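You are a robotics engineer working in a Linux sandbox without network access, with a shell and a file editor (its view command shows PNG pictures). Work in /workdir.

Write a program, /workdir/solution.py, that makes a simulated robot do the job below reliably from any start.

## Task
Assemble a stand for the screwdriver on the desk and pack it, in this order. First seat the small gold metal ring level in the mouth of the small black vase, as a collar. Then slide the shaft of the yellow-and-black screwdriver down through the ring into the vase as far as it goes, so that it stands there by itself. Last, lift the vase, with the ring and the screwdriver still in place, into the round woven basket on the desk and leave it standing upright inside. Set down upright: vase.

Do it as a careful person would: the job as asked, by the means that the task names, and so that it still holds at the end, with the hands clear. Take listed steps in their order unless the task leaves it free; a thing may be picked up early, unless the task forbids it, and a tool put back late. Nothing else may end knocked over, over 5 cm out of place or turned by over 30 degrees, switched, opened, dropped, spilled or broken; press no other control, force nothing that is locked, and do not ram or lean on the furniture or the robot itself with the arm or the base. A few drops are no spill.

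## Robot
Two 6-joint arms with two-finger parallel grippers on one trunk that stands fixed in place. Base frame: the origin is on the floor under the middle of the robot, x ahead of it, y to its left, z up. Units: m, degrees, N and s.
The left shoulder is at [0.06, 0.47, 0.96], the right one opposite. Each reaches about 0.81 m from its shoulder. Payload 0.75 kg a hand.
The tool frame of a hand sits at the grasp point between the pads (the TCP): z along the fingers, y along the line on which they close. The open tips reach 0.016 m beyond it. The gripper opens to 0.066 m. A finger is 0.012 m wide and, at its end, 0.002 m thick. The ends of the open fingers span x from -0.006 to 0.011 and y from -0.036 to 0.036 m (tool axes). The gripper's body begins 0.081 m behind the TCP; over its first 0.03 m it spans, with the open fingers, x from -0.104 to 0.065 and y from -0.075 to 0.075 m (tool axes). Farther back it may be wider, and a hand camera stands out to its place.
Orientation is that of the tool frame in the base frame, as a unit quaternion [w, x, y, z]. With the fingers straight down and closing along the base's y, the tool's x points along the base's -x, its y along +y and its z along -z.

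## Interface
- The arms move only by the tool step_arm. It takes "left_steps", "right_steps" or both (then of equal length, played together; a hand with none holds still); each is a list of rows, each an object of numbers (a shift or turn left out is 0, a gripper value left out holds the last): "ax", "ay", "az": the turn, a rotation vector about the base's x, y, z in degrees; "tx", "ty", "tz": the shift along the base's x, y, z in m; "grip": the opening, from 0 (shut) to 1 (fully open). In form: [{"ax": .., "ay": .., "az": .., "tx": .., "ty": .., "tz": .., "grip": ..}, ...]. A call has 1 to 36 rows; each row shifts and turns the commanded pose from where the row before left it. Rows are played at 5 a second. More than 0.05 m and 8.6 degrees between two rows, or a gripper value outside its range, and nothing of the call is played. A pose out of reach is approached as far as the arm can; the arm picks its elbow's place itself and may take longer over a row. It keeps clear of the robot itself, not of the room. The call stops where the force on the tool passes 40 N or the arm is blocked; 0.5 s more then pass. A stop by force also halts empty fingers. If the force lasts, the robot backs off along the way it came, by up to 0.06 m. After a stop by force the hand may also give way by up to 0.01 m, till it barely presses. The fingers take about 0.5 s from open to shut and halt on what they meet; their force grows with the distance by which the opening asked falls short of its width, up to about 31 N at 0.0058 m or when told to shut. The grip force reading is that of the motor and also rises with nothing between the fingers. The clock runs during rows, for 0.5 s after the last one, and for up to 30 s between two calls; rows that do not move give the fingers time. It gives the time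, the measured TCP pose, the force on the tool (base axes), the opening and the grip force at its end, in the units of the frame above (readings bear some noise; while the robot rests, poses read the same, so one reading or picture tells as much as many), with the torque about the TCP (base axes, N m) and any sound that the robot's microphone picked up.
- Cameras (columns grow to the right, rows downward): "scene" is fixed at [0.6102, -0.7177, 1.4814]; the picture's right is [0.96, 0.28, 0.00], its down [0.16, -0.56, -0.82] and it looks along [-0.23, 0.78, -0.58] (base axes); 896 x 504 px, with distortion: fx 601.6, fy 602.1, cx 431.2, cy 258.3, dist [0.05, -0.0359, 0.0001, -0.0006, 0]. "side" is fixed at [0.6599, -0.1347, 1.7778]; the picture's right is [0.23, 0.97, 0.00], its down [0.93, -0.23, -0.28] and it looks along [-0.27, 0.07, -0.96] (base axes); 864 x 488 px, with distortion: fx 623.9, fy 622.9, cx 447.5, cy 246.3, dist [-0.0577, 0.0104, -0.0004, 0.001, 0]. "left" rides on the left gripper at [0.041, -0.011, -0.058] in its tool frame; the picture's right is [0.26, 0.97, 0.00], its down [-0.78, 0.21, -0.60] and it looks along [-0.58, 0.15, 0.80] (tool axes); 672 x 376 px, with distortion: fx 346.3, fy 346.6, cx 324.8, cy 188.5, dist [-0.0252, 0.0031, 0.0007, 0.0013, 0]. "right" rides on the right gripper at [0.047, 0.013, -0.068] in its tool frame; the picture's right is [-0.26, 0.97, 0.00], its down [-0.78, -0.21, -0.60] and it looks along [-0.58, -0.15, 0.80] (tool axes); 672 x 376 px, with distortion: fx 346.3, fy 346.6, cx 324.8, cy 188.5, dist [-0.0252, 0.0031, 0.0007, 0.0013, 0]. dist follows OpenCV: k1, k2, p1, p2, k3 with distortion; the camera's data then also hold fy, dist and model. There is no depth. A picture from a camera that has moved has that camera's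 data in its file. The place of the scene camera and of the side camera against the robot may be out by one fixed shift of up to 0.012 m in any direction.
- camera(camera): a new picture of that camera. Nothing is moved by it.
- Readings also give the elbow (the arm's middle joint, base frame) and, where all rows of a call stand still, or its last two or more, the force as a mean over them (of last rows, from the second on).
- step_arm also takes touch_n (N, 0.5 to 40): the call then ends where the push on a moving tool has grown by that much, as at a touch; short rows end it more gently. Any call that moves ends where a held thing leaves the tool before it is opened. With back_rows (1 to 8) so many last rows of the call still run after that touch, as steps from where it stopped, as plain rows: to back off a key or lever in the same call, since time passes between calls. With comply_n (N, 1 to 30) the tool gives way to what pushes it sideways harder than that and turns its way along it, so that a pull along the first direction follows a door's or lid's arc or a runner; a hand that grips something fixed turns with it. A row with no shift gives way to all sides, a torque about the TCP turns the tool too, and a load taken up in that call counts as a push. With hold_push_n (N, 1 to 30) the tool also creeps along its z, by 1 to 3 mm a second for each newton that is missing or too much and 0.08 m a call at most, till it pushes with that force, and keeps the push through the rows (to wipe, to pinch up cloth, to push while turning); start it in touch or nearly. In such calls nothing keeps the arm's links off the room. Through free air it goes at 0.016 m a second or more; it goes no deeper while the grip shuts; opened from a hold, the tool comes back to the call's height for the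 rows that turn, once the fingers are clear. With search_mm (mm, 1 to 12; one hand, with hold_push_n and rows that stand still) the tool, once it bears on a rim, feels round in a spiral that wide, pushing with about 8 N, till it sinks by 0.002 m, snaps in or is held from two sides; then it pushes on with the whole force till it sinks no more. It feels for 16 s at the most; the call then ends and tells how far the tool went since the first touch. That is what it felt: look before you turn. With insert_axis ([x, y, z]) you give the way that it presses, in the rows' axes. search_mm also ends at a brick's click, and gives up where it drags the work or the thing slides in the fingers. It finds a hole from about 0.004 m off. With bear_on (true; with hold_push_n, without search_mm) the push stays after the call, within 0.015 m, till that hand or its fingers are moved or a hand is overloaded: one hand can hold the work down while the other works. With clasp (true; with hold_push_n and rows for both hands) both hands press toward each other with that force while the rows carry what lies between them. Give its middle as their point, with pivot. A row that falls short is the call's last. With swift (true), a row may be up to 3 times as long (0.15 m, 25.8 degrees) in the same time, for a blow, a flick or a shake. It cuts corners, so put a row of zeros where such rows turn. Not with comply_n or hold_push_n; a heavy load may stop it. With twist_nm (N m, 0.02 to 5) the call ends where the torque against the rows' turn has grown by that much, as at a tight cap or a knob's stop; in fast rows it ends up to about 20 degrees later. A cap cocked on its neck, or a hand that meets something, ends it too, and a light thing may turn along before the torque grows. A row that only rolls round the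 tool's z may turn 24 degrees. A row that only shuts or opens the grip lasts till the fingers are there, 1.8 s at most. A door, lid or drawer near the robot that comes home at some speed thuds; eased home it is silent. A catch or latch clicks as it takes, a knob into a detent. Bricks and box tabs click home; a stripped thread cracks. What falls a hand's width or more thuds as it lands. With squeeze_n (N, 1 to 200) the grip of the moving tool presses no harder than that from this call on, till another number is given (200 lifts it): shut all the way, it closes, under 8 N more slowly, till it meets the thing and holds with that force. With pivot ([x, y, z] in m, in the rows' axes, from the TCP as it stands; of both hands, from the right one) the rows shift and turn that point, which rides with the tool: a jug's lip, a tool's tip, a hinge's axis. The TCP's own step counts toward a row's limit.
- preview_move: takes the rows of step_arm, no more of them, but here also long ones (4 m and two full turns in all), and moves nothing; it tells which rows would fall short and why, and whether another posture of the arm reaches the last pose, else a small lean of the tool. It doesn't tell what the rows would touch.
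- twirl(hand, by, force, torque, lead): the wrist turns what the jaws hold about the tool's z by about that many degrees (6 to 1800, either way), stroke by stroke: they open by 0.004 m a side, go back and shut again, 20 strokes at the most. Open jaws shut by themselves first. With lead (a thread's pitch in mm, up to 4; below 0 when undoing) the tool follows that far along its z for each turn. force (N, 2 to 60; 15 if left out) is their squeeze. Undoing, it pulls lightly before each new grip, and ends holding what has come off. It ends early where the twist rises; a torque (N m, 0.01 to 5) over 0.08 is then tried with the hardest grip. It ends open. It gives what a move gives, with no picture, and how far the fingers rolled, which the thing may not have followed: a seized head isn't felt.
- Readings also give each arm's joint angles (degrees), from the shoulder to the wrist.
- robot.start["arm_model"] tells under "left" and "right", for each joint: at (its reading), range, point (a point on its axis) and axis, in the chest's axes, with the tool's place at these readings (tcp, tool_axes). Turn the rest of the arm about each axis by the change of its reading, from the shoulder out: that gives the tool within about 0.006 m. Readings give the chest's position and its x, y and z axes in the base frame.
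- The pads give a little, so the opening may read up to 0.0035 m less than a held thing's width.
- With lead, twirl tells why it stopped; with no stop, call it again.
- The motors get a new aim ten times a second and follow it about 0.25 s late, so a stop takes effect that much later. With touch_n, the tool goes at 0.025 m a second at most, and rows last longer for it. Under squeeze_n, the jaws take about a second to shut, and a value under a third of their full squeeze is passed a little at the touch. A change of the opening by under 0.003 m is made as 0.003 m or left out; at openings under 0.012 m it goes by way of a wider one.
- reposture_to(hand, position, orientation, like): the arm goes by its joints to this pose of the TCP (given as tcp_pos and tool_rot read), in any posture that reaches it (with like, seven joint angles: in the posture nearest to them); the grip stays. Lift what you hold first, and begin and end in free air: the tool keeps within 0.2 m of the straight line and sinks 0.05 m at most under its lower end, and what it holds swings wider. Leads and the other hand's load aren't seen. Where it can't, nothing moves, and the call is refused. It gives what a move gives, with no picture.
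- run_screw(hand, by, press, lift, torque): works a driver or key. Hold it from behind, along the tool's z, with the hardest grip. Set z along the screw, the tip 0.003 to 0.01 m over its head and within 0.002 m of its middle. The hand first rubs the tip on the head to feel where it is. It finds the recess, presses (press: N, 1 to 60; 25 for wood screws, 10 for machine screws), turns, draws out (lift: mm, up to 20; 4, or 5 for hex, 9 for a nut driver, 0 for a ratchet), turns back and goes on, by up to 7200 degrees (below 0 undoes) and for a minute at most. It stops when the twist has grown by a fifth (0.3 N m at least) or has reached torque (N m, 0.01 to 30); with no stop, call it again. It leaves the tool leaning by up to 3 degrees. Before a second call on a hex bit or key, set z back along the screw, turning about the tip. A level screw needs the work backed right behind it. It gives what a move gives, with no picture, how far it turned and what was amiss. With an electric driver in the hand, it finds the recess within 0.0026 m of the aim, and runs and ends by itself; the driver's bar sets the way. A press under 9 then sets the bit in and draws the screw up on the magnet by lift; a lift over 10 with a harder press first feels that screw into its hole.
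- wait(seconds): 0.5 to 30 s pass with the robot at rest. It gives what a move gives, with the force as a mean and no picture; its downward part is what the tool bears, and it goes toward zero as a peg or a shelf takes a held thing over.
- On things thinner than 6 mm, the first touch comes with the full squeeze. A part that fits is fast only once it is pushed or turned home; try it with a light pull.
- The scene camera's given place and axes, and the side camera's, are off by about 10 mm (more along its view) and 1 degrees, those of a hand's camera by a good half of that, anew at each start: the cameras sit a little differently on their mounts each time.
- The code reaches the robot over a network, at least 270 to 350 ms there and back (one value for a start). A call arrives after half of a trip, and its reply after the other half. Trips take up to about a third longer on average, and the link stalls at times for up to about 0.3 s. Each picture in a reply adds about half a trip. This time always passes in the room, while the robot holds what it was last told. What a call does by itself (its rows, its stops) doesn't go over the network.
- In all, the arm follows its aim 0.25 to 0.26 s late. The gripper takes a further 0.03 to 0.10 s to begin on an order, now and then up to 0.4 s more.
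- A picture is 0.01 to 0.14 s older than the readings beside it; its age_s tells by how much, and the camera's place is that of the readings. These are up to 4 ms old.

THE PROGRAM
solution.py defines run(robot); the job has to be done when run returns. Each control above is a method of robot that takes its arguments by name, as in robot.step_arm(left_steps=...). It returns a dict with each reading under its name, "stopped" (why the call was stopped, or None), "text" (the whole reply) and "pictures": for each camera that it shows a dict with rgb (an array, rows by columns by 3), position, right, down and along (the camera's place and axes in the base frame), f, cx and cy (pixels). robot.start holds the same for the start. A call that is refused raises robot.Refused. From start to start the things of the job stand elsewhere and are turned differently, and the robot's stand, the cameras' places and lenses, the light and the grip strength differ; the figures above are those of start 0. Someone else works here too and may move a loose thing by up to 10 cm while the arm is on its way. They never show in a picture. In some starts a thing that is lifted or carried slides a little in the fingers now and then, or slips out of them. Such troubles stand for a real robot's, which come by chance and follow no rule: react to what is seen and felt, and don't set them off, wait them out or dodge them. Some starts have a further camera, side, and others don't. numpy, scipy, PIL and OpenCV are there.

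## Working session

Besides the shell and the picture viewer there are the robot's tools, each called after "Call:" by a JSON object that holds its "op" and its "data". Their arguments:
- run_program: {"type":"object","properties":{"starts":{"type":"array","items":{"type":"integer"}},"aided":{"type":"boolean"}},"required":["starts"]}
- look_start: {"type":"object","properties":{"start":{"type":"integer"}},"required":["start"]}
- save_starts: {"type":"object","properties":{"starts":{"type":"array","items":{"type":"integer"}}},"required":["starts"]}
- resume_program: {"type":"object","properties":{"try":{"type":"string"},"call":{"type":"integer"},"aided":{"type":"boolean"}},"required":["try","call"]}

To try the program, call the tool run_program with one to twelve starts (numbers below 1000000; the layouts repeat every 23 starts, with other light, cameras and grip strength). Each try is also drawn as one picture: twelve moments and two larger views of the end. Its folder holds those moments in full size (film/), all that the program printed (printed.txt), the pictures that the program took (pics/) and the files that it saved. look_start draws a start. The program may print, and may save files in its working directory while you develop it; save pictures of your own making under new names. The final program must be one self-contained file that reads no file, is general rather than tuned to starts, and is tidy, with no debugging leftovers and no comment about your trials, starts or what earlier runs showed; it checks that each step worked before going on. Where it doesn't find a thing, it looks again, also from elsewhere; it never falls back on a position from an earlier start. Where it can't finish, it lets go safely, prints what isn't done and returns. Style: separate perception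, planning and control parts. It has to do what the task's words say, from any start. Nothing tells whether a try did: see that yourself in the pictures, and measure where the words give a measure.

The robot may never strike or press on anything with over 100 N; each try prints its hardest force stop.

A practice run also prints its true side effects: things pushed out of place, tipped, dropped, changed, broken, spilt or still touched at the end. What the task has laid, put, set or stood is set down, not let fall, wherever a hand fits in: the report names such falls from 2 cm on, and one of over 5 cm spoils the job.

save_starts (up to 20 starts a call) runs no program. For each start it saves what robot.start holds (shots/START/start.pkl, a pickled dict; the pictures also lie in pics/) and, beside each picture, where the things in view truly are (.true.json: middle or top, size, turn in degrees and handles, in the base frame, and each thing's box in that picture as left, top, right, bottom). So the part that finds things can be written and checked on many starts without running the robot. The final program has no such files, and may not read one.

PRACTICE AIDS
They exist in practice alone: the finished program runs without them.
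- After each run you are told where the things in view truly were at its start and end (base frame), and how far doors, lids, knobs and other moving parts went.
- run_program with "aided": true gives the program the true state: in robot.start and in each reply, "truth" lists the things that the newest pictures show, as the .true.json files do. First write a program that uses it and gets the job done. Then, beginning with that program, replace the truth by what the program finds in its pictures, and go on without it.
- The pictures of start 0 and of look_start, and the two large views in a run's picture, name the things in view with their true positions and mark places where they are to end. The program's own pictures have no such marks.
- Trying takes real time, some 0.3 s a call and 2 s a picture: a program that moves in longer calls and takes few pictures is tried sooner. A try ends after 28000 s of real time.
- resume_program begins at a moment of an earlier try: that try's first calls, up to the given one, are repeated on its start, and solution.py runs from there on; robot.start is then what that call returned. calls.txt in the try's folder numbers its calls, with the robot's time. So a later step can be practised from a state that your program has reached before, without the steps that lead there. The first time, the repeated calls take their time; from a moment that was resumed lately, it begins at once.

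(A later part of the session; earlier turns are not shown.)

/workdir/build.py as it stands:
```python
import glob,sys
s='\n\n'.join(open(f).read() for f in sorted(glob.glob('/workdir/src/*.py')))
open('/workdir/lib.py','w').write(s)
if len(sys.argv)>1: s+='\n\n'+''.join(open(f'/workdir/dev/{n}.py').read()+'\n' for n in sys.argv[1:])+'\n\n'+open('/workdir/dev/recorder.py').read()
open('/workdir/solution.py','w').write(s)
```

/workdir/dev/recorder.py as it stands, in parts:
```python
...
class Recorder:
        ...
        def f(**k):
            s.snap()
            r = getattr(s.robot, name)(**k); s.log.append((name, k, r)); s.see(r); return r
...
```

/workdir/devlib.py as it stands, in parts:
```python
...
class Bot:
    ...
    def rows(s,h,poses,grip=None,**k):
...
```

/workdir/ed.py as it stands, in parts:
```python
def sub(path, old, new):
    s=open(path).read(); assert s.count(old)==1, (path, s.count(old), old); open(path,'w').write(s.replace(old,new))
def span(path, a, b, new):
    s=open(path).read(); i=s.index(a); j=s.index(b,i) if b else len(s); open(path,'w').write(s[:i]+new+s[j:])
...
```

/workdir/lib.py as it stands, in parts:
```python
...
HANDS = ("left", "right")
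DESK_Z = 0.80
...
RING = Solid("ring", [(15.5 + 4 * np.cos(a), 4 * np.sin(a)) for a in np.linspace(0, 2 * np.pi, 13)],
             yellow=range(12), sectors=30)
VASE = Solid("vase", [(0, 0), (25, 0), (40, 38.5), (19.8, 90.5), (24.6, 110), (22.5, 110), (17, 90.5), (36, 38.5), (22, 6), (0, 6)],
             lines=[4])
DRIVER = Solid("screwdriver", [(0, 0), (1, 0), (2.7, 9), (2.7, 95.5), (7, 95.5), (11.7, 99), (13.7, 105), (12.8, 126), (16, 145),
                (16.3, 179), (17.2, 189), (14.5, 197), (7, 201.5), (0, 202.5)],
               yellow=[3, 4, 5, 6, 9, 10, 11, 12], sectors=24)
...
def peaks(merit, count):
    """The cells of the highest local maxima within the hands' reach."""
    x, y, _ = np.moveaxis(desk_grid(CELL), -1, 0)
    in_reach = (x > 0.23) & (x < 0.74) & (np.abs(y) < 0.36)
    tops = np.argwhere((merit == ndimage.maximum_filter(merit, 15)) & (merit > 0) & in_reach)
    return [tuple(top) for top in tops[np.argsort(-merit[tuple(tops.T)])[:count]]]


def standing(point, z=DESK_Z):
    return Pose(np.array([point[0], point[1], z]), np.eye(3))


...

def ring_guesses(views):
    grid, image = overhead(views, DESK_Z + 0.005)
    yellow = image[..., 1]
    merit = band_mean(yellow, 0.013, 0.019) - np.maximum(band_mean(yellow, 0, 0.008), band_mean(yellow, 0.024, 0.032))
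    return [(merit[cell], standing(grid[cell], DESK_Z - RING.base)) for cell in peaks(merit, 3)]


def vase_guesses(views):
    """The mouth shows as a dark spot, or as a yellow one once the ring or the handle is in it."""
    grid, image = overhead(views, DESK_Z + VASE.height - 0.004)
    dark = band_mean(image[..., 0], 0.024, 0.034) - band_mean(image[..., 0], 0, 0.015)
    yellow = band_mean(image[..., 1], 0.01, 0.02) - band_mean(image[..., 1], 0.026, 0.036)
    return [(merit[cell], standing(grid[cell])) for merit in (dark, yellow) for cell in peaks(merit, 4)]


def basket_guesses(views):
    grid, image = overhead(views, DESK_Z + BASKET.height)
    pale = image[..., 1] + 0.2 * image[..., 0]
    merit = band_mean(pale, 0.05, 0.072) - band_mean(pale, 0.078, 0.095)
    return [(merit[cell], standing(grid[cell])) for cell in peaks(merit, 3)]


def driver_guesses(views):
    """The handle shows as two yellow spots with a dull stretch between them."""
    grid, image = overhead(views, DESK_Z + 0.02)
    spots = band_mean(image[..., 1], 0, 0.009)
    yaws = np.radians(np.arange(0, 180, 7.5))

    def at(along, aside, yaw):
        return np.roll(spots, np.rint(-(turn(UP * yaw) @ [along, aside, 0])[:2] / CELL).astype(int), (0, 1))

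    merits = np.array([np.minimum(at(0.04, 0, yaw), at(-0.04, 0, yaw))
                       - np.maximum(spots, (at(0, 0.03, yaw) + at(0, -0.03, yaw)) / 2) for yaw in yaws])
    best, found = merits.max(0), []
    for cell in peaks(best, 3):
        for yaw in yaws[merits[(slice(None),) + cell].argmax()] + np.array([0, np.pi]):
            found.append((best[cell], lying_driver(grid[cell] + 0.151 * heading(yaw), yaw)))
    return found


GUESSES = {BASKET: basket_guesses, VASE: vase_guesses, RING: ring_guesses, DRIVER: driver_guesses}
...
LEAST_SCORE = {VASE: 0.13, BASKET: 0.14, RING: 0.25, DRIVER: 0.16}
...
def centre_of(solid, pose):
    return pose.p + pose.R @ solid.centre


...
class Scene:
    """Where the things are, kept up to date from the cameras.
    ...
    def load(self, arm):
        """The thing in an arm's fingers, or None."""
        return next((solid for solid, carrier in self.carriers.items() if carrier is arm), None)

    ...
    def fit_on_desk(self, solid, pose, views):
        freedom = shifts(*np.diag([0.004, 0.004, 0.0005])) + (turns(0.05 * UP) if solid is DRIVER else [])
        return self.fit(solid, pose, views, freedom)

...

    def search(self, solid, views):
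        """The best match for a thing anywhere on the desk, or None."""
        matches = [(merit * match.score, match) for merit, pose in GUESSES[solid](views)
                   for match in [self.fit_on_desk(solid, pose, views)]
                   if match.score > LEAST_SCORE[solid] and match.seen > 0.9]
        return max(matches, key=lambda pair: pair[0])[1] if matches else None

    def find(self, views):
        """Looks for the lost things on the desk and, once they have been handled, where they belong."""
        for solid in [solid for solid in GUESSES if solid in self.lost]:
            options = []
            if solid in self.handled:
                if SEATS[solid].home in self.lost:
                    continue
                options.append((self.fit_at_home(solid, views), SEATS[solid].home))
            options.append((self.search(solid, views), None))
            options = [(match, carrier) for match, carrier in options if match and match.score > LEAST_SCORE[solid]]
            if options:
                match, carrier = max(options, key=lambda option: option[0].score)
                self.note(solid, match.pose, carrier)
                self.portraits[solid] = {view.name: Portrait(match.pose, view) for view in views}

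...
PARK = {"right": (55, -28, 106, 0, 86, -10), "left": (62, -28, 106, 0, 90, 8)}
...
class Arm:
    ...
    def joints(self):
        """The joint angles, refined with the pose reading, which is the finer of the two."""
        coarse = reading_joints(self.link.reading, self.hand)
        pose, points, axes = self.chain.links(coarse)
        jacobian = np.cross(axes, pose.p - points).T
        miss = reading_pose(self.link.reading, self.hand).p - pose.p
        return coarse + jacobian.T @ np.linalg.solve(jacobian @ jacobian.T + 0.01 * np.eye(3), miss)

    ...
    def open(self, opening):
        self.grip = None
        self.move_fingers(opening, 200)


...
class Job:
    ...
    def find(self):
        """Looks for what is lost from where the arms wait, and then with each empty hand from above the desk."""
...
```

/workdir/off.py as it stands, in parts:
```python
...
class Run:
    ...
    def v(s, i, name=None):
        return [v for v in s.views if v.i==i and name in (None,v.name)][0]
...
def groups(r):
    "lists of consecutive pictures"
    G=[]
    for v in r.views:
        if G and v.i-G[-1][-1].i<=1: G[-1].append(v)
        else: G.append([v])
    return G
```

View /workdir/v/m.png

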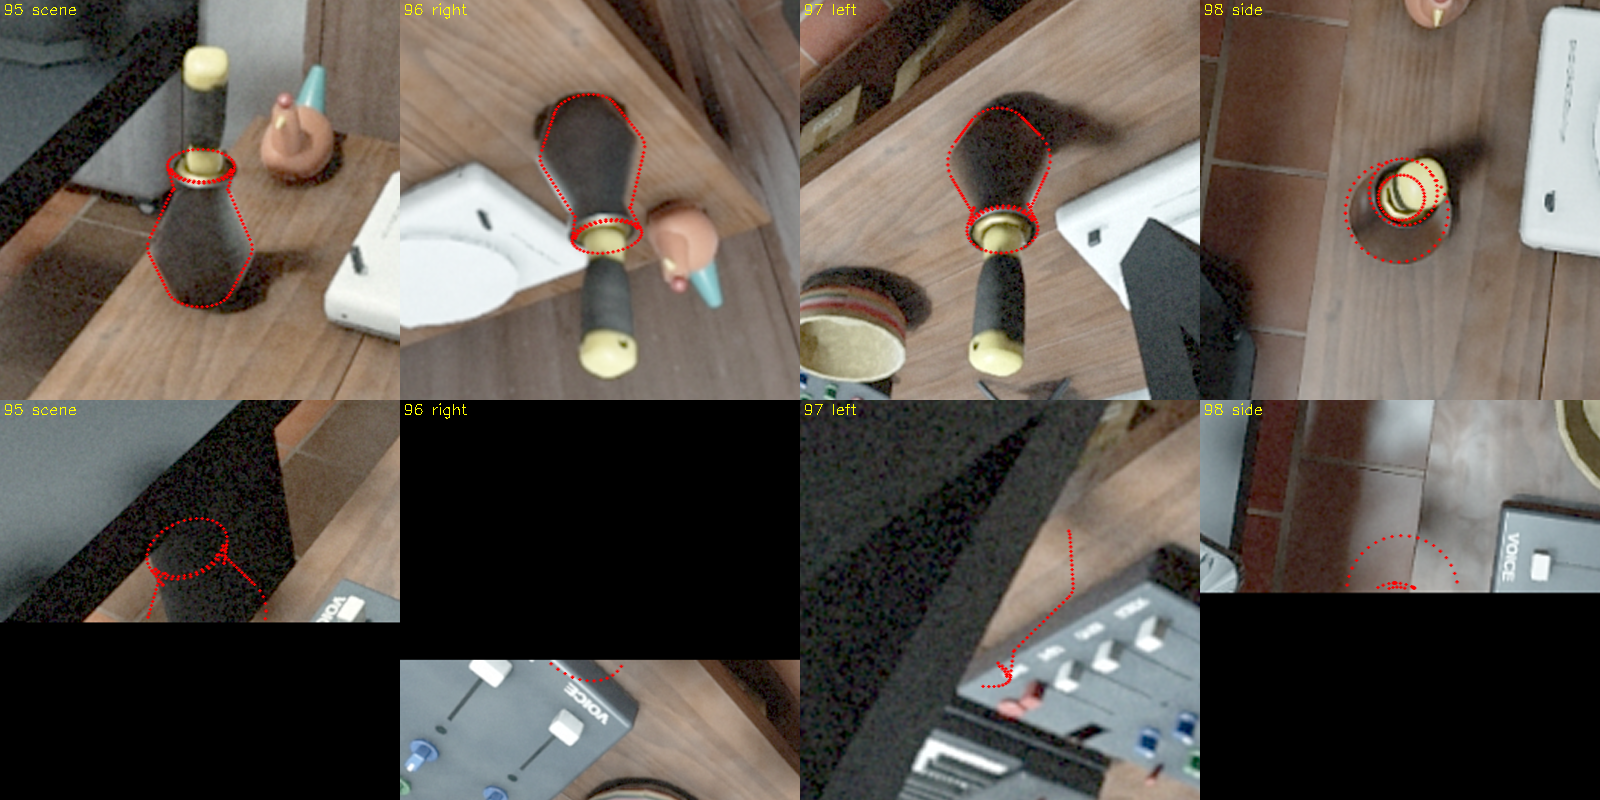

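```bash
cd /workdir && ls runs | tr '\n' ' '; cat > t25.py <<'E'
from off import *
import glob,os,sys,time
part=int(sys.argv[1]); out=[]
runs=[os.path.basename(os.path.dirname(p)) for p in sorted(glob.glob('runs/*/log.pkl'))]
runs=[x for x in runs if x[:3]>='020'][part::2]
for name in runs:
    try: r=Run(name)
    except Exception as e: print(name,'skip',e); continue
    if 'cal' not in r.notes or 'snap' not in r.notes: continue
    n=0
    for g in groups(r):
        g=list({v.name:v for v in g}.values())
        if len(g)<3 or g[0].i==0: continue
        if max(np.abs(g[-1].joints[h]-np.radians(PARK[h])).max() for h in HANDS)>0.15: continue
        T=g[-1].T
        if not T: continue
        sc=Scene(None,r.cal)
        for solid in GUESSES:
            t=[v for k,v in T.items() if k.endswith(solid.name)]
            if not t: continue
            c=np.array(t[0]['centre'])
            if solid is VASE and c[2]>.857 or solid in (RING,DRIVER) and c[2]>.83: continue
            for merit,pose in GUESSES[solid](g):
                m=sc.fit_on_desk(solid,pose,g)
                out.append((name,g[0].i,solid.name,float(merit),m.score,m.seen,float(np.linalg.norm((centre_of(solid,m.pose)-c)[:2])),tuple(m.pose),len(g)))
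        n+=1
    print(name,n,flush=True)
pickle.dump(out,open(f'v/rank{part}.pkl','wb'))
E
(OMP_NUM_THREADS=1 python3 t25.py 0 > v/r0.txt 2>&1 &); OMP_NUM_THREADS=1 timeout 560 python3 t25.py 1 > v/r1.txt 2>&1; cat v/r0.txt v/r1.txt | tr '\n' ';'
```

```text
003_start2 004_start2 004_start6 005_start3 006_start2 006_start9 007_start2 008_start2 009_start2 010_start2 011_start2 012_start18 012_start19 012_start20 013_start2 014_start2 014_start20 014_start4 015_start2 016_start20 017_start2 018_start2 018_start4 019_start0 019_start1 019_start6 020_start1 021_start1 022_start1 023_start1 024_start1 025_start1 026_start1 027_start1 028_start1 029_start23 029_start24 029_start30 029_start31 029_start35 029_start41 030_start42 030_start43 030_start44 030_start45 030_start48 030_start49 030_start50 030_start51 030_start55 030_start56 031_start44 032_start42 032_start44 032_start57 032_start58 032_start59 032_start60 032_start61 032_start62 033_start60 034_start60 035_start60 036_start60 022_start1 0;024_start1 0;026_start1 0;028_start1 0;029_start24 2;029_start31 2;029_start41 4;030_start43 3;030_start45 3;030_start49 2;030_start51 2;030_start56 2;032_start42 2;032_start57 2;032_start59 2;032_start61 5;033_start60 0;035_start60 0;021_start1 0;023_start1 0;025_start1 0;027_start1 0;029_start23 3;029_start30 2;029_start35 3;030_start42 3;030_start44 5;030_start48 2;030_start50 2;030_start55 2;031_start44 0;032_start44 2;032_start58 2;032_start60 2;032_start62 2;034_start60 0;036_start60 2;
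```

```bash
cd /workdir && cat > t26.py <<'E'
import pickle,numpy as np,collections
D=pickle.load(open('v/rank0.pkl','rb'))+pickle.load(open('v/rank1.pkl','rb'))
G=collections.defaultdict(list)
for d in D: G[d[:3]].append(d)
for solid in ('vase','ring','screwdriver','basket'):
    print(solid); rows=[]
    for k,c in G.items():
        if k[2]!=solid: continue
        T=[d for d in c if d[6]<.015]; F=[d for d in c if d[6]>=.015 and d[5]>.9]
        t=max(T,key=lambda d:d[4]*d[3],default=None); f=max(F,key=lambda d:d[4]*d[3],default=None); f2=max(F,key=lambda d:d[4],default=None)
        s=lambda d:'none' if d is None else f'm{d[3]:.2f} s{d[4]:.3f} n{d[5]:.1f}'
        ratio=0 if t is None else (9 if f is None else t[3]*t[4]/(f[3]*f[4]+1e-9)); r2=0 if t is None else (9 if f2 is None else t[4]/f2[4])
        rows.append((min(ratio,r2),f'{k[0]} {k[1]} T {s(t)} | F {s(f)} {f and f[7][0][:2].round(2)} | F2 {s(f2)} {f2 and f2[7][0][:2].round(2)} ratio {ratio:.1f} {r2:.1f}'))
    rows.sort(); print(len(rows))
    for r in rows[:9]: print('  ',r[1])
E
python3 t26.py
```

```text
vase
41
   030_start44 237 T none | F m0.45 s0.093 n3.0 [ 0.63 -0.34] | F2 m0.08 s0.110 n4.0 [ 0.49 -0.3 ] ratio 0.0 0.0
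   030_start44 275 T none | F m0.45 s0.094 n3.0 [ 0.63 -0.34] | F2 m0.09 s0.107 n4.0 [ 0.49 -0.3 ] ratio 0.0 0.0
   030_start44 313 T none | F m0.45 s0.092 n3.0 [ 0.63 -0.34] | F2 m0.08 s0.109 n4.0 [ 0.49 -0.3 ] ratio 0.0 0.0
   030_start44 351 T none | F m0.45 s0.101 n2.4 [ 0.73 -0.17] | F2 m0.08 s0.111 n4.0 [ 0.49 -0.3 ] ratio 0.0 0.0
   032_start60 273 T none | F m0.58 s0.112 n3.1 [ 0.26 -0.18] | F2 m0.10 s0.177 n1.5 [ 0.38 -0.35] ratio 0.0 0.0
   029_start41 114 T m0.31 s0.180 n3.6 | F m0.65 s0.118 n3.5 [ 0.52 -0.11] | F2 m0.44 s0.120 n3.4 [ 0.24 -0.15] ratio 0.7 1.5
   036_start60 100 T m0.31 s0.180 n4.0 | F m0.59 s0.132 n2.9 [ 0.26 -0.19] | F2 m0.59 s0.132 n2.9 [ 0.26 -0.19] ratio 0.7 1.4
   036_start60 34 T m0.31 s0.182 n4.0 | F m0.59 s0.127 n2.9 [ 0.26 -0.18] | F2 m0.59 s0.127 n2.9 [ 0.26 -0.18] ratio 0.7 1.4
   029_start35 133 T m0.27 s0.152 n4.0 | F m0.55 s0.099 n3.1 [0.24 0.09] | F2 m0.10 s0.105 n4.0 [0.4  0.23] ratio 0.8 1.4
ring
29
   032_start60 273 T m0.06 s0.109 n4.0 | F m0.12 s0.171 n1.3 [ 0.62 -0.35] | F2 m0.12 s0.171 n1.3 [ 0.62 -0.35] ratio 0.4 0.6
   032_start59 39 T m0.29 s0.416 n4.0 | F m0.08 s0.124 n2.5 [ 0.63 -0.33] | F2 m0.08 s0.124 n2.5 [ 0.63 -0.33] ratio 12.3 3.3
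   032_start60 39 T m0.26 s0.430 n4.0 | F m0.16 s0.106 n1.4 [ 0.63 -0.35] | F2 m0.16 s0.106 n1.4 [ 0.63 -0.35] ratio 6.6 4.1
   030_start44 39 T m0.27 s0.373 n4.0 | F m0.07 s0.087 n4.0 [ 0.45 -0.11] | F2 m0.07 s0.087 n4.0 [ 0.45 -0.11] ratio 16.0 4.3
   032_start62 39 T m0.27 s0.390 n4.0 | F m0.07 s0.088 n4.0 [ 0.45 -0.06] | F2 m0.07 s0.088 n4.0 [ 0.45 -0.06] ratio 17.5 4.4
   032_start44 39 T m0.26 s0.363 n4.0 | F m0.08 s0.082 n4.0 [ 0.45 -0.11] | F2 m0.08 s0.082 n4.0 [ 0.45 -0.11] ratio 14.8 4.5
   030_start56 39 T m0.27 s0.379 n4.0 | F m0.07 s0.083 n2.0 [ 0.61 -0.31] | F2 m0.07 s0.083 n2.0 [ 0.61 -0.31] ratio 17.1 4.6
   030_start44 313 T m0.24 s0.334 n4.0 | F m0.06 s0.065 n4.0 [ 0.57 -0.33] | F2 m0.05 s0.073 n4.0 [ 0.53 -0.28] ratio 19.8 4.6
   030_start44 237 T m0.23 s0.335 n4.0 | F m0.06 s0.072 n4.0 [ 0.57 -0.33] | F2 m0.06 s0.072 n4.0 [ 0.57 -0.33] ratio 17.7 4.6
screwdriver
39
   030_start44 237 T none | F m0.17 s0.064 n3.0 [0.42 0.28] | F2 m0.17 s0.064 n3.0 [0.42 0.28] ratio 0.0 0.0
   030_start44 275 T none | F m0.16 s0.064 n2.0 [0.18 0.22] | F2 m0.15 s0.065 n3.0 [0.42 0.28] ratio 0.0 0.0
   030_start44 313 T none | F m0.18 s0.065 n2.0 [0.18 0.22] | F2 m0.18 s0.065 n2.0 [0.18 0.22] ratio 0.0 0.0
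   030_start44 351 T none | F m0.17 s0.063 n3.0 [0.42 0.28] | F2 m0.17 s0.063 n3.0 [0.42 0.28] ratio 0.0 0.0
   032_start60 273 T m0.24 s0.200 n4.0 | F m0.24 s0.153 n4.0 [ 0.31 -0.1 ] | F2 m0.24 s0.153 n4.0 [ 0.31 -0.1 ] ratio 1.3 1.3
   029_start35 39 T m0.23 s0.168 n3.8 | F m0.23 s0.111 n4.0 [ 0.38 -0.06] | F2 m0.23 s0.111 n4.0 [ 0.38 -0.06] ratio 1.5 1.5
   032_start62 39 T m0.24 s0.194 n3.9 | F m0.24 s0.124 n4.0 [ 0.32 -0.08] | F2 m0.24 s0.124 n4.0 [ 0.32 -0.08] ratio 1.6 1.6
   032_start61 213 T m0.31 s0.208 n4.0 | F m0.31 s0.126 n4.0 [0.37 0.01] | F2 m0.31 s0.126 n4.0 [0.37 0.01] ratio 1.7 1.7
   030_start45 39 T m0.23 s0.205 n3.3 | F m0.26 s0.107 n3.5 [ 0.42 -0.11] | F2 m0.26 s0.107 n3.5 [ 0.42 -0.11] ratio 1.7 1.9
basket
63
   030_start51 194 T m0.21 s0.163 n3.9 | F m0.13 s0.100 n1.6 [ 0.35 -0.34] | F2 m0.13 s0.100 n1.6 [ 0.35 -0.34] ratio 2.7 1.6
   032_start59 207 T m0.19 s0.170 n3.7 | F m0.07 s0.100 n3.4 [0.33 0.34] | F2 m0.07 s0.100 n3.4 [0.33 0.34] ratio 4.4 1.7
   032_start62 217 T m0.26 s0.216 n3.9 | F m0.14 s0.106 n2.0 [ 0.39 -0.36] | F2 m0.08 s0.121 n1.7 [ 0.56 -0.36] ratio 3.8 1.8
   030_start42 224 T m0.26 s0.199 n3.8 | F m0.14 s0.098 n1.6 [ 0.34 -0.33] | F2 m0.11 s0.107 n3.6 [ 0.31 -0.11] ratio 3.8 1.9
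   030_start55 187 T m0.18 s0.173 n3.7 | F m0.12 s0.091 n1.9 [ 0.3  -0.34] | F2 m0.12 s0.091 n1.9 [ 0.3  -0.34] ratio 2.8 1.9
   029_start35 223 T m0.19 s0.170 n3.9 | F m0.10 s0.089 n2.6 [ 0.46 -0.36] | F2 m0.10 s0.089 n2.6 [ 0.46 -0.36] ratio 3.5 1.9
   029_start35 39 T m0.31 s0.172 n3.9 | F m0.10 s0.088 n2.6 [ 0.46 -0.36] | F2 m0.10 s0.088 n2.6 [ 0.46 -0.36] ratio 5.8 1.9
   029_start30 39 T m0.32 s0.189 n3.8 | F m0.08 s0.097 n2.8 [ 0.41 -0.31] | F2 m0.08 s0.097 n2.8 [ 0.41 -0.31] ratio 7.9 2.0
   029_start31 222 T m0.21 s0.176 n4.0 | F m0.09 s0.089 n3.1 [ 0.42 -0.35] | F2 m0.09 s0.089 n3.1 [ 0.42 -0.35] ratio 4.5 2.0
```

```bash
cd /workdir && cat > t26.py <<'E'
import pickle,numpy as np,collections
D=pickle.load(open('v/rank0.pkl','rb'))+pickle.load(open('v/rank1.pkl','rb'))
G=collections.defaultdict(list)
for d in D: G[d[:3]].append(d)
for solid in ('vase','screwdriver'):
    print(solid); rows=[]
    for k,c in G.items():
        if k[2]!=solid: continue
        T=[d for d in c if d[6]<.015]; F=[d for d in c if d[6]>=.015 and d[5]>.9]
        t=max(T,key=lambda d:d[4]*d[3],default=None); f=max(F,key=lambda d:d[4]*d[3],default=None); f2=max(F,key=lambda d:d[4],default=None)
        s=lambda d:'none' if d is None else f'm{d[3]:.2f} s{d[4]:.3f} n{d[5]:.1f}'
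        if t is None: continue
        r2=9 if f2 is None else t[4]/f2[4]
        rows.append((r2,f'{k[0][4:]} {k[1]} T {s(t)} F {s(f)} F2 {s(f2)}'))
    rows.sort(); print(len(rows))
    for r in rows[:36 if solid=='vase' else 12]: print('  ',r[1])
E
python3 t26.py
```

```text
vase
36
   start62 39 T m0.96 s0.142 n4.0 F m0.49 s0.093 n4.0 F2 m0.08 s0.136 n1.7
   start23 39 T m1.07 s0.151 n4.0 F m0.53 s0.102 n3.5 F2 m0.11 s0.129 n3.0
   start23 118 T m0.46 s0.159 n4.0 F m0.53 s0.096 n3.4 F2 m0.12 s0.122 n3.1
   start61 169 T m0.44 s0.161 n4.0 F m0.42 s0.111 n1.4 F2 m0.11 s0.123 n2.9
   start35 39 T m0.99 s0.146 n4.0 F m0.56 s0.099 n3.0 F2 m0.10 s0.109 n4.0
   start60 100 T m0.31 s0.180 n4.0 F m0.59 s0.132 n2.9 F2 m0.59 s0.132 n2.9
   start49 39 T m1.06 s0.170 n4.0 F m0.69 s0.080 n3.9 F2 m0.10 s0.124 n3.2
   start59 39 T m0.95 s0.168 n4.0 F m0.47 s0.099 n3.3 F2 m0.08 s0.122 n4.0
   start61 39 T m1.07 s0.150 n4.0 F m0.55 s0.089 n3.9 F2 m0.10 s0.106 n3.8
   start41 39 T m0.80 s0.177 n3.6 F m0.68 s0.125 n3.5 F2 m0.68 s0.125 n3.5
   start55 39 T m0.96 s0.184 n4.0 F m0.55 s0.127 n2.7 F2 m0.48 s0.129 n3.2
   start60 34 T m0.31 s0.182 n4.0 F m0.59 s0.127 n2.9 F2 m0.59 s0.127 n2.9
   start35 133 T m0.27 s0.152 n4.0 F m0.55 s0.099 n3.1 F2 m0.10 s0.105 n4.0
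   start42 39 T m0.98 s0.179 n4.0 F m0.63 s0.088 n4.0 F2 m0.10 s0.123 n3.5
   start56 39 T m0.97 s0.158 n4.0 F m0.48 s0.108 n3.4 F2 m0.48 s0.108 n3.4
   start61 213 T m0.29 s0.157 n4.0 F m0.53 s0.089 n4.0 F2 m0.41 s0.107 n1.4
   start61 132 T m0.30 s0.159 n4.0 F m0.52 s0.085 n4.0 F2 m0.10 s0.108 n3.8
   start24 39 T m0.98 s0.168 n4.0 F m0.54 s0.091 n4.0 F2 m0.12 s0.113 n3.0
   start44 39 T m0.99 s0.156 n4.0 F m0.42 s0.085 n2.4 F2 m0.09 s0.105 n4.0
   start60 39 T m0.82 s0.219 n4.0 F m0.58 s0.131 n2.9 F2 m0.10 s0.146 n1.4
   start41 114 T m0.31 s0.180 n3.6 F m0.65 s0.118 n3.5 F2 m0.44 s0.120 n3.4
   start30 39 T m0.80 s0.180 n3.4 F m0.61 s0.099 n3.0 F2 m0.12 s0.118 n2.8
   start41 130 T m0.30 s0.175 n3.6 F m0.55 s0.114 n3.6 F2 m0.55 s0.114 n3.6
   start42 39 T m0.98 s0.179 n4.0 F m0.63 s0.095 n4.0 F2 m0.10 s0.116 n3.5
   start44 39 T m0.97 s0.159 n4.0 F m0.44 s0.099 n2.4 F2 m0.09 s0.103 n4.0
   start57 39 T m1.07 s0.158 n4.0 F m0.77 s0.088 n3.7 F2 m0.09 s0.102 n4.0
   start42 133 T m0.34 s0.174 n4.0 F m0.61 s0.089 n4.0 F2 m0.10 s0.112 n3.5
   start51 39 T m1.03 s0.169 n4.0 F m0.51 s0.095 n3.6 F2 m0.10 s0.107 n3.8
   start43 122 T m0.32 s0.170 n4.0 F m0.46 s0.080 n3.6 F2 m0.07 s0.107 n3.4
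   start43 39 T m1.02 s0.171 n4.0 F m0.42 s0.107 n3.6 F2 m0.42 s0.107 n3.6
   start48 39 T m1.10 s0.190 n4.0 F m0.50 s0.116 n2.4 F2 m0.50 s0.116 n2.4
   start50 39 T m0.94 s0.216 n3.2 F m0.78 s0.099 n2.2 F2 m0.09 s0.122 n2.9
   start31 39 T m0.94 s0.185 n4.0 F m0.44 s0.090 n2.4 F2 m0.09 s0.101 n4.0
   start45 132 T m0.35 s0.197 n4.0 F m0.73 s0.102 n1.1 F2 m0.73 s0.102 n1.1
   start45 39 T m1.13 s0.216 n4.0 F m0.74 s0.104 n1.2 F2 m0.74 s0.104 n1.2
   start58 39 T m0.91 s0.195 n4.0 F m0.43 s0.094 n3.9 F2 m0.43 s0.094 n3.9
screwdriver
35
   start60 273 T m0.24 s0.200 n4.0 F m0.24 s0.153 n4.0 F2 m0.24 s0.153 n4.0
   start35 39 T m0.23 s0.168 n3.8 F m0.23 s0.111 n4.0 F2 m0.23 s0.111 n4.0
   start62 39 T m0.24 s0.194 n3.9 F m0.24 s0.124 n4.0 F2 m0.24 s0.124 n4.0
   start61 213 T m0.31 s0.208 n4.0 F m0.31 s0.126 n4.0 F2 m0.31 s0.126 n4.0
   start55 39 T m0.25 s0.200 n3.8 F m0.25 s0.114 n4.0 F2 m0.25 s0.114 n4.0
   start59 39 T m0.28 s0.215 n3.6 F m0.28 s0.121 n3.8 F2 m0.28 s0.121 n3.8
   start35 133 T m0.24 s0.193 n3.1 F m0.24 s0.108 n3.5 F2 m0.24 s0.108 n3.5
   start57 39 T m0.26 s0.220 n4.0 F m0.26 s0.118 n4.0 F2 m0.26 s0.118 n4.0
   start61 39 T m0.26 s0.215 n4.0 F m0.26 s0.108 n4.0 F2 m0.22 s0.115 n4.0
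   start24 39 T m0.28 s0.245 n4.0 F m0.28 s0.131 n4.0 F2 m0.28 s0.131 n4.0
   start58 39 T m0.30 s0.224 n3.8 F m0.30 s0.118 n4.0 F2 m0.30 s0.118 n4.0
   start43 122 T m0.26 s0.228 n3.5 F m0.26 s0.120 n3.8 F2 m0.26 s0.120 n3.8
```

```bash
cd /workdir && cat > e.py <<'E'
from ed import *
span(S,'    def search(self','    def find(self','''    def search(self, solid, views):
        """The likeliest match for a thing anywhere on the desk, or None."""
        matches = [(merit * match.score, match) for merit, pose in GUESSES[solid](views)
                   for match in [self.fit_on_desk(solid, pose, views)] if match.seen > 0.9]
        worth, match = max(matches, key=lambda pair: pair[0], default=(0.0, None))
        return match if worth > 0.7 * LEAST_SCORE[solid] else None

''')
sub(V,'''def ring_guesses(views):
''','''# Each of the following gives poses to try for one thing, with a merit that is about 1 for a clear sighting.

def ring_guesses(views):
''')
sub(V,'return [(merit[cell], standing(grid[cell], DESK_Z - RING.base))','return [(merit[cell] / 0.25, standing(grid[cell], DESK_Z - RING.base))')
sub(V,'for merit in (dark, yellow) for cell','for merit in (dark / 0.9, yellow / 0.3) for cell')
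sub(V,'''    return [(merit[cell], standing(grid[cell])) for cell in peaks(merit, 3)]''','''    return [(merit[cell] / 0.2, standing(grid[cell])) for cell in peaks(merit, 3)]''')
sub(V,'found.append((best[cell], lying','found.append((best[cell] / 0.23, lying')
E
cat ed.py; python3 e.py && python3 build.py && cat > t27.py <<'E'
from off import *
import glob,os,sys,time
part=int(sys.argv[1])
runs=[os.path.basename(os.path.dirname(p)) for p in sorted(glob.glob('runs/*/log.pkl'))]
runs=[x for x in runs if x[:3] in('029','030','032')][part::2]
for name in runs:
    r=Run(name); vs=[v for v in r.views if v.i<=42]; T=vs[-1].T; sc=Scene(None,r.cal); line=name
    for solid in GUESSES:
        c=np.array([v for k,v in T.items() if k.endswith(solid.name)][0]['centre'])
        ms=[(m*f.score,m,f.score,np.linalg.norm((centre_of(solid,f.pose)-c)[:2])) for m,p in GUESSES[solid](vs) for f in [sc.fit_on_desk(solid,p,vs)] if f.seen>.9]
        t=max([m for m in ms if m[3]<.015],default=(0,0,0,0)); f=max([m for m in ms if m[3]>=.015],default=(0,0,0,0)); L=LEAST_SCORE[solid]
        line+=f' | {solid.name[:4]} T {t[0]/L:.1f} {t[2]/L:.1f} F {f[0]/L:.1f} {f[2]/L:.1f}'
    print(line,flush=True)
E
(OMP_NUM_THREADS=1 python3 t27.py 0 > v/r0.txt 2>&1 &); OMP_NUM_THREADS=1 timeout 560 python3 t27.py 1 > v/r1.txt 2>&1; sleep 10; cat v/r0.txt v/r1.txt
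```

```text
def sub(path, old, new):
    s=open(path).read(); assert s.count(old)==1, (path, s.count(old), old); open(path,'w').write(s.replace(old,new))
def span(path, a, b, new):
    s=open(path).read(); i=s.index(a); j=s.index(b,i) if b else len(s); open(path,'w').write(s[:i]+new+s[j:])
G,K,V,U,S,P,C,J=['src/'+n for n in '10_geometry.py 20_calibration.py 30_perception.py 35_clutter.py 38_scene.py 40_planning.py 50_control.py 60_job.py'.split()]
029_start23 | bask T 4.8 2.5 F 0.3 0.9 | vase T 4.9 3.8 F 0.5 1.2 | ring T 4.5 3.0 F 0.1 0.4 | scre T 2.9 2.3 F 1.0 0.8
029_start30 | bask T 4.0 2.3 F 0.3 0.8 | vase T 2.7 2.7 F 0.4 0.8 | ring T 3.9 2.9 F 0.1 0.4 | scre T 2.7 2.2 F 0.8 0.6
029_start35 | bask T 4.7 2.6 F 0.4 0.7 | vase T 3.2 2.6 F 0.9 1.4 | ring T 3.7 2.8 F 0.1 0.3 | scre T 2.9 2.3 F 1.1 0.9
030_start42 | bask T 4.8 2.4 F 0.4 0.7 | vase T 2.8 2.4 F 1.2 1.1 | ring T 4.0 3.0 F 0.1 0.3 | scre T 3.6 2.5 F 1.5 1.1
030_start44 | bask T 4.8 2.5 F 0.3 0.8 | vase T 4.4 3.5 F 0.4 1.0 | ring T 3.6 2.8 F 0.0 0.2 | scre T 2.9 2.3 F 1.0 0.8
030_start48 | bask T 5.2 2.7 F 0.4 0.9 | vase T 0.0 0.0 F 0.5 1.0 | ring T 4.2 3.0 F 0.1 0.3 | scre T 2.9 2.4 F 1.0 0.8
030_start50 | bask T 5.2 2.7 F 0.2 0.4 | vase T 2.6 2.5 F 0.9 0.8 | ring T 3.9 3.0 F 0.1 0.3 | scre T 3.1 2.5 F 1.3 1.1
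030_start55 | bask T 4.3 2.2 F 0.3 0.7 | vase T 4.4 3.8 F 0.7 1.3 | ring T 3.8 2.8 F 0.1 0.3 | scre T 3.0 2.3 F 0.9 0.7
032_start42 | bask T 4.8 2.4 F 0.5 0.8 | vase T 2.8 2.4 F 1.1 1.0 | ring T 4.0 3.0 F 0.1 0.3 | scre T 3.5 2.5 F 1.5 1.1
032_start57 | bask T 5.8 2.8 F 0.4 0.8 | vase T 4.3 3.3 F 0.7 1.5 | ring T 4.5 3.1 F 0.0 0.2 | scre T 3.3 2.5 F 1.1 0.8
032_start59 | bask T 4.8 2.4 F 0.4 1.0 | vase T 3.4 3.7 F 0.7 1.4 | ring T 4.4 3.0 F 0.1 0.4 | scre T 3.6 2.5 F 1.4 1.0
032_start61 | bask T 6.5 3.1 F 0.5 1.2 | vase T 3.8 3.3 F 0.5 1.0 | ring T 3.9 2.7 F 0.1 0.3 | scre T 3.2 2.4 F 1.4 1.0
029_start24 | bask T 4.7 2.4 F 0.4 0.8 | vase T 3.2 2.9 F 0.5 1.4 | ring T 4.7 3.0 F 0.1 0.4 | scre T 3.7 2.6 F 1.4 1.0
029_start31 | bask T 5.1 2.7 F 0.5 1.0 | vase T 3.5 3.4 F 0.6 1.2 | ring T 4.9 3.1 F 0.1 0.5 | scre T 3.5 2.5 F 1.3 1.0
029_start41 | bask T 5.9 2.9 F 0.6 1.3 | vase T 3.2 3.1 F 0.5 1.0 | ring T 4.4 3.0 F 0.1 0.3 | scre T 3.5 2.4 F 1.2 0.8
030_start43 | bask T 4.1 2.2 F 0.4 1.0 | vase T 4.8 3.6 F 0.4 0.8 | ring T 3.9 2.9 F 0.1 0.4 | scre T 2.4 2.2 F 0.9 1.0
030_start45 | bask T 5.2 2.8 F 0.4 0.8 | vase T 2.7 2.0 F 1.3 1.0 | ring T 3.7 2.8 F 0.1 0.3 | scre T 2.9 2.4 F 1.2 1.0
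030_start49 | bask T 5.5 2.8 F 0.4 1.0 | vase T 4.4 3.7 F 0.6 1.4 | ring T 4.5 3.1 F 0.1 0.4 | scre T 3.1 2.4 F 1.4 1.1
030_start51 | bask T 5.2 2.8 F 0.5 1.3 | vase T 3.1 2.5 F 1.1 1.0 | ring T 4.0 3.0 F 0.1 0.4 | scre T 3.0 2.5 F 1.3 1.1
030_start56 | bask T 5.4 3.0 F 0.6 0.9 | vase T 4.4 3.8 F 0.8 1.4 | ring T 4.0 2.9 F 0.1 0.4 | scre T 2.9 2.3 F 1.0 0.8
032_start44 | bask T 4.7 2.5 F 0.4 0.9 | vase T 4.3 3.4 F 0.4 1.0 | ring T 3.7 2.8 F 0.0 0.2 | scre T 2.9 2.2 F 1.0 0.8
032_start58 | bask T 4.4 2.3 F 0.4 0.8 | vase T 2.6 2.6 F 0.7 1.4 | ring T 4.0 2.7 F 0.1 0.3 | scre T 3.7 2.4 F 1.4 0.9
032_start60 | bask T 5.4 2.9 F 0.4 1.0 | vase T 2.3 2.5 F 0.7 1.4 | ring T 4.4 2.9 F 0.1 0.3 | scre T 3.2 2.5 F 1.3 1.0
032_start62 | bask T 5.7 2.9 F 0.4 0.9 | vase T 3.6 3.1 F 0.5 1.1 | ring T 3.6 2.7 F 0.1 0.3 | scre T 2.9 2.5 F 0.9 0.8
```

```bash
cd /workdir && python3 build.py log
cat ev.py
```

```text
from off import *
import glob
NM={'ring':RING,'vase':VASE,'screwdriver':DRIVER,'basket':BASKET}
def summary(name):
    log,notes=pickle.load(open(f'runs/{name}/log.pkl','rb')); T={}; out=[]; said=dict(notes.get('said',[])); steps={i:n[:4]+('-'+a[0] if a else '') for i,n,a in notes['steps']}
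    ch={h:Chain(log[0][2],h) for h in HANDS}; tilt={}; H={}; cal=Calibration(ch,list(log[0][2]['pictures']))
    for h in HANDS: ch[h].zero_error=notes['cal'][cal.slots[h]][6:]
    for i,(n,k,x) in enumerate(log):
        snap={a:(b,c) for a,b,c in notes['snap'].get(i,[])}
        for t in x.get('truth') or []:
            nm=t['name'].split()[-1]
            if nm not in NM: continue
            c=np.array(t['centre']); car=snap.get(nm,(None,))[0]
            root=car
            while root in snap and snap[root][0]: root=snap[root][0]
            if nm in T and root not in HANDS and T[nm][1] not in HANDS and np.linalg.norm(c-T[nm][0])>.006 and not(nm=='screwdriver' and car=='vase'): out.append(f'{i}:{nm[:4]} moved {(c-T[nm][0]).round(3)}')
            if car in HANDS and n!='camera':
                P=ch[car].true_pose(reading_joints(x,car)); loc=(c-P.p)@P.R
                if nm in H and np.linalg.norm(loc-H[nm])>.0045: out.append(f'{i}:{nm[:4]} slid {(loc-H[nm]).round(3)}')
                H[nm]=loc
            elif car not in HANDS: H.pop(nm,None)
            if nm=='vase' and t['tilt']>2 and root not in HANDS: out.append(f'{i}:vase tilt {t["tilt"]}')
            T[nm]=(c,root); tilt[nm]=t['tilt']
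        if x.get('stopped'): out.append(f'{i}:STOP '+x['stopped'][8:60])
        if x.get('sound'): out.append(f'{i}:sound {x["sound"]}')
        if i in said: out.append(f'{i}:"{said[i][9:40] if said[i][0]=="S" else said[i][:30]}"')
        if i in steps and steps[i][:4] in('leve','take','chec') and 'ring' in tilt and steps[i]!='take-r': out.append(f'{steps[i]}(r{tilt["ring"]})')
    print(name,' '.join(out), 'end tilts',tilt.get('vase'),tilt.get('ring'),tilt.get('screwdriver'))
for a in sys.argv[1:]:
    for d in sorted(glob.glob(f'runs/{a}*')): summary(d[5:])
```

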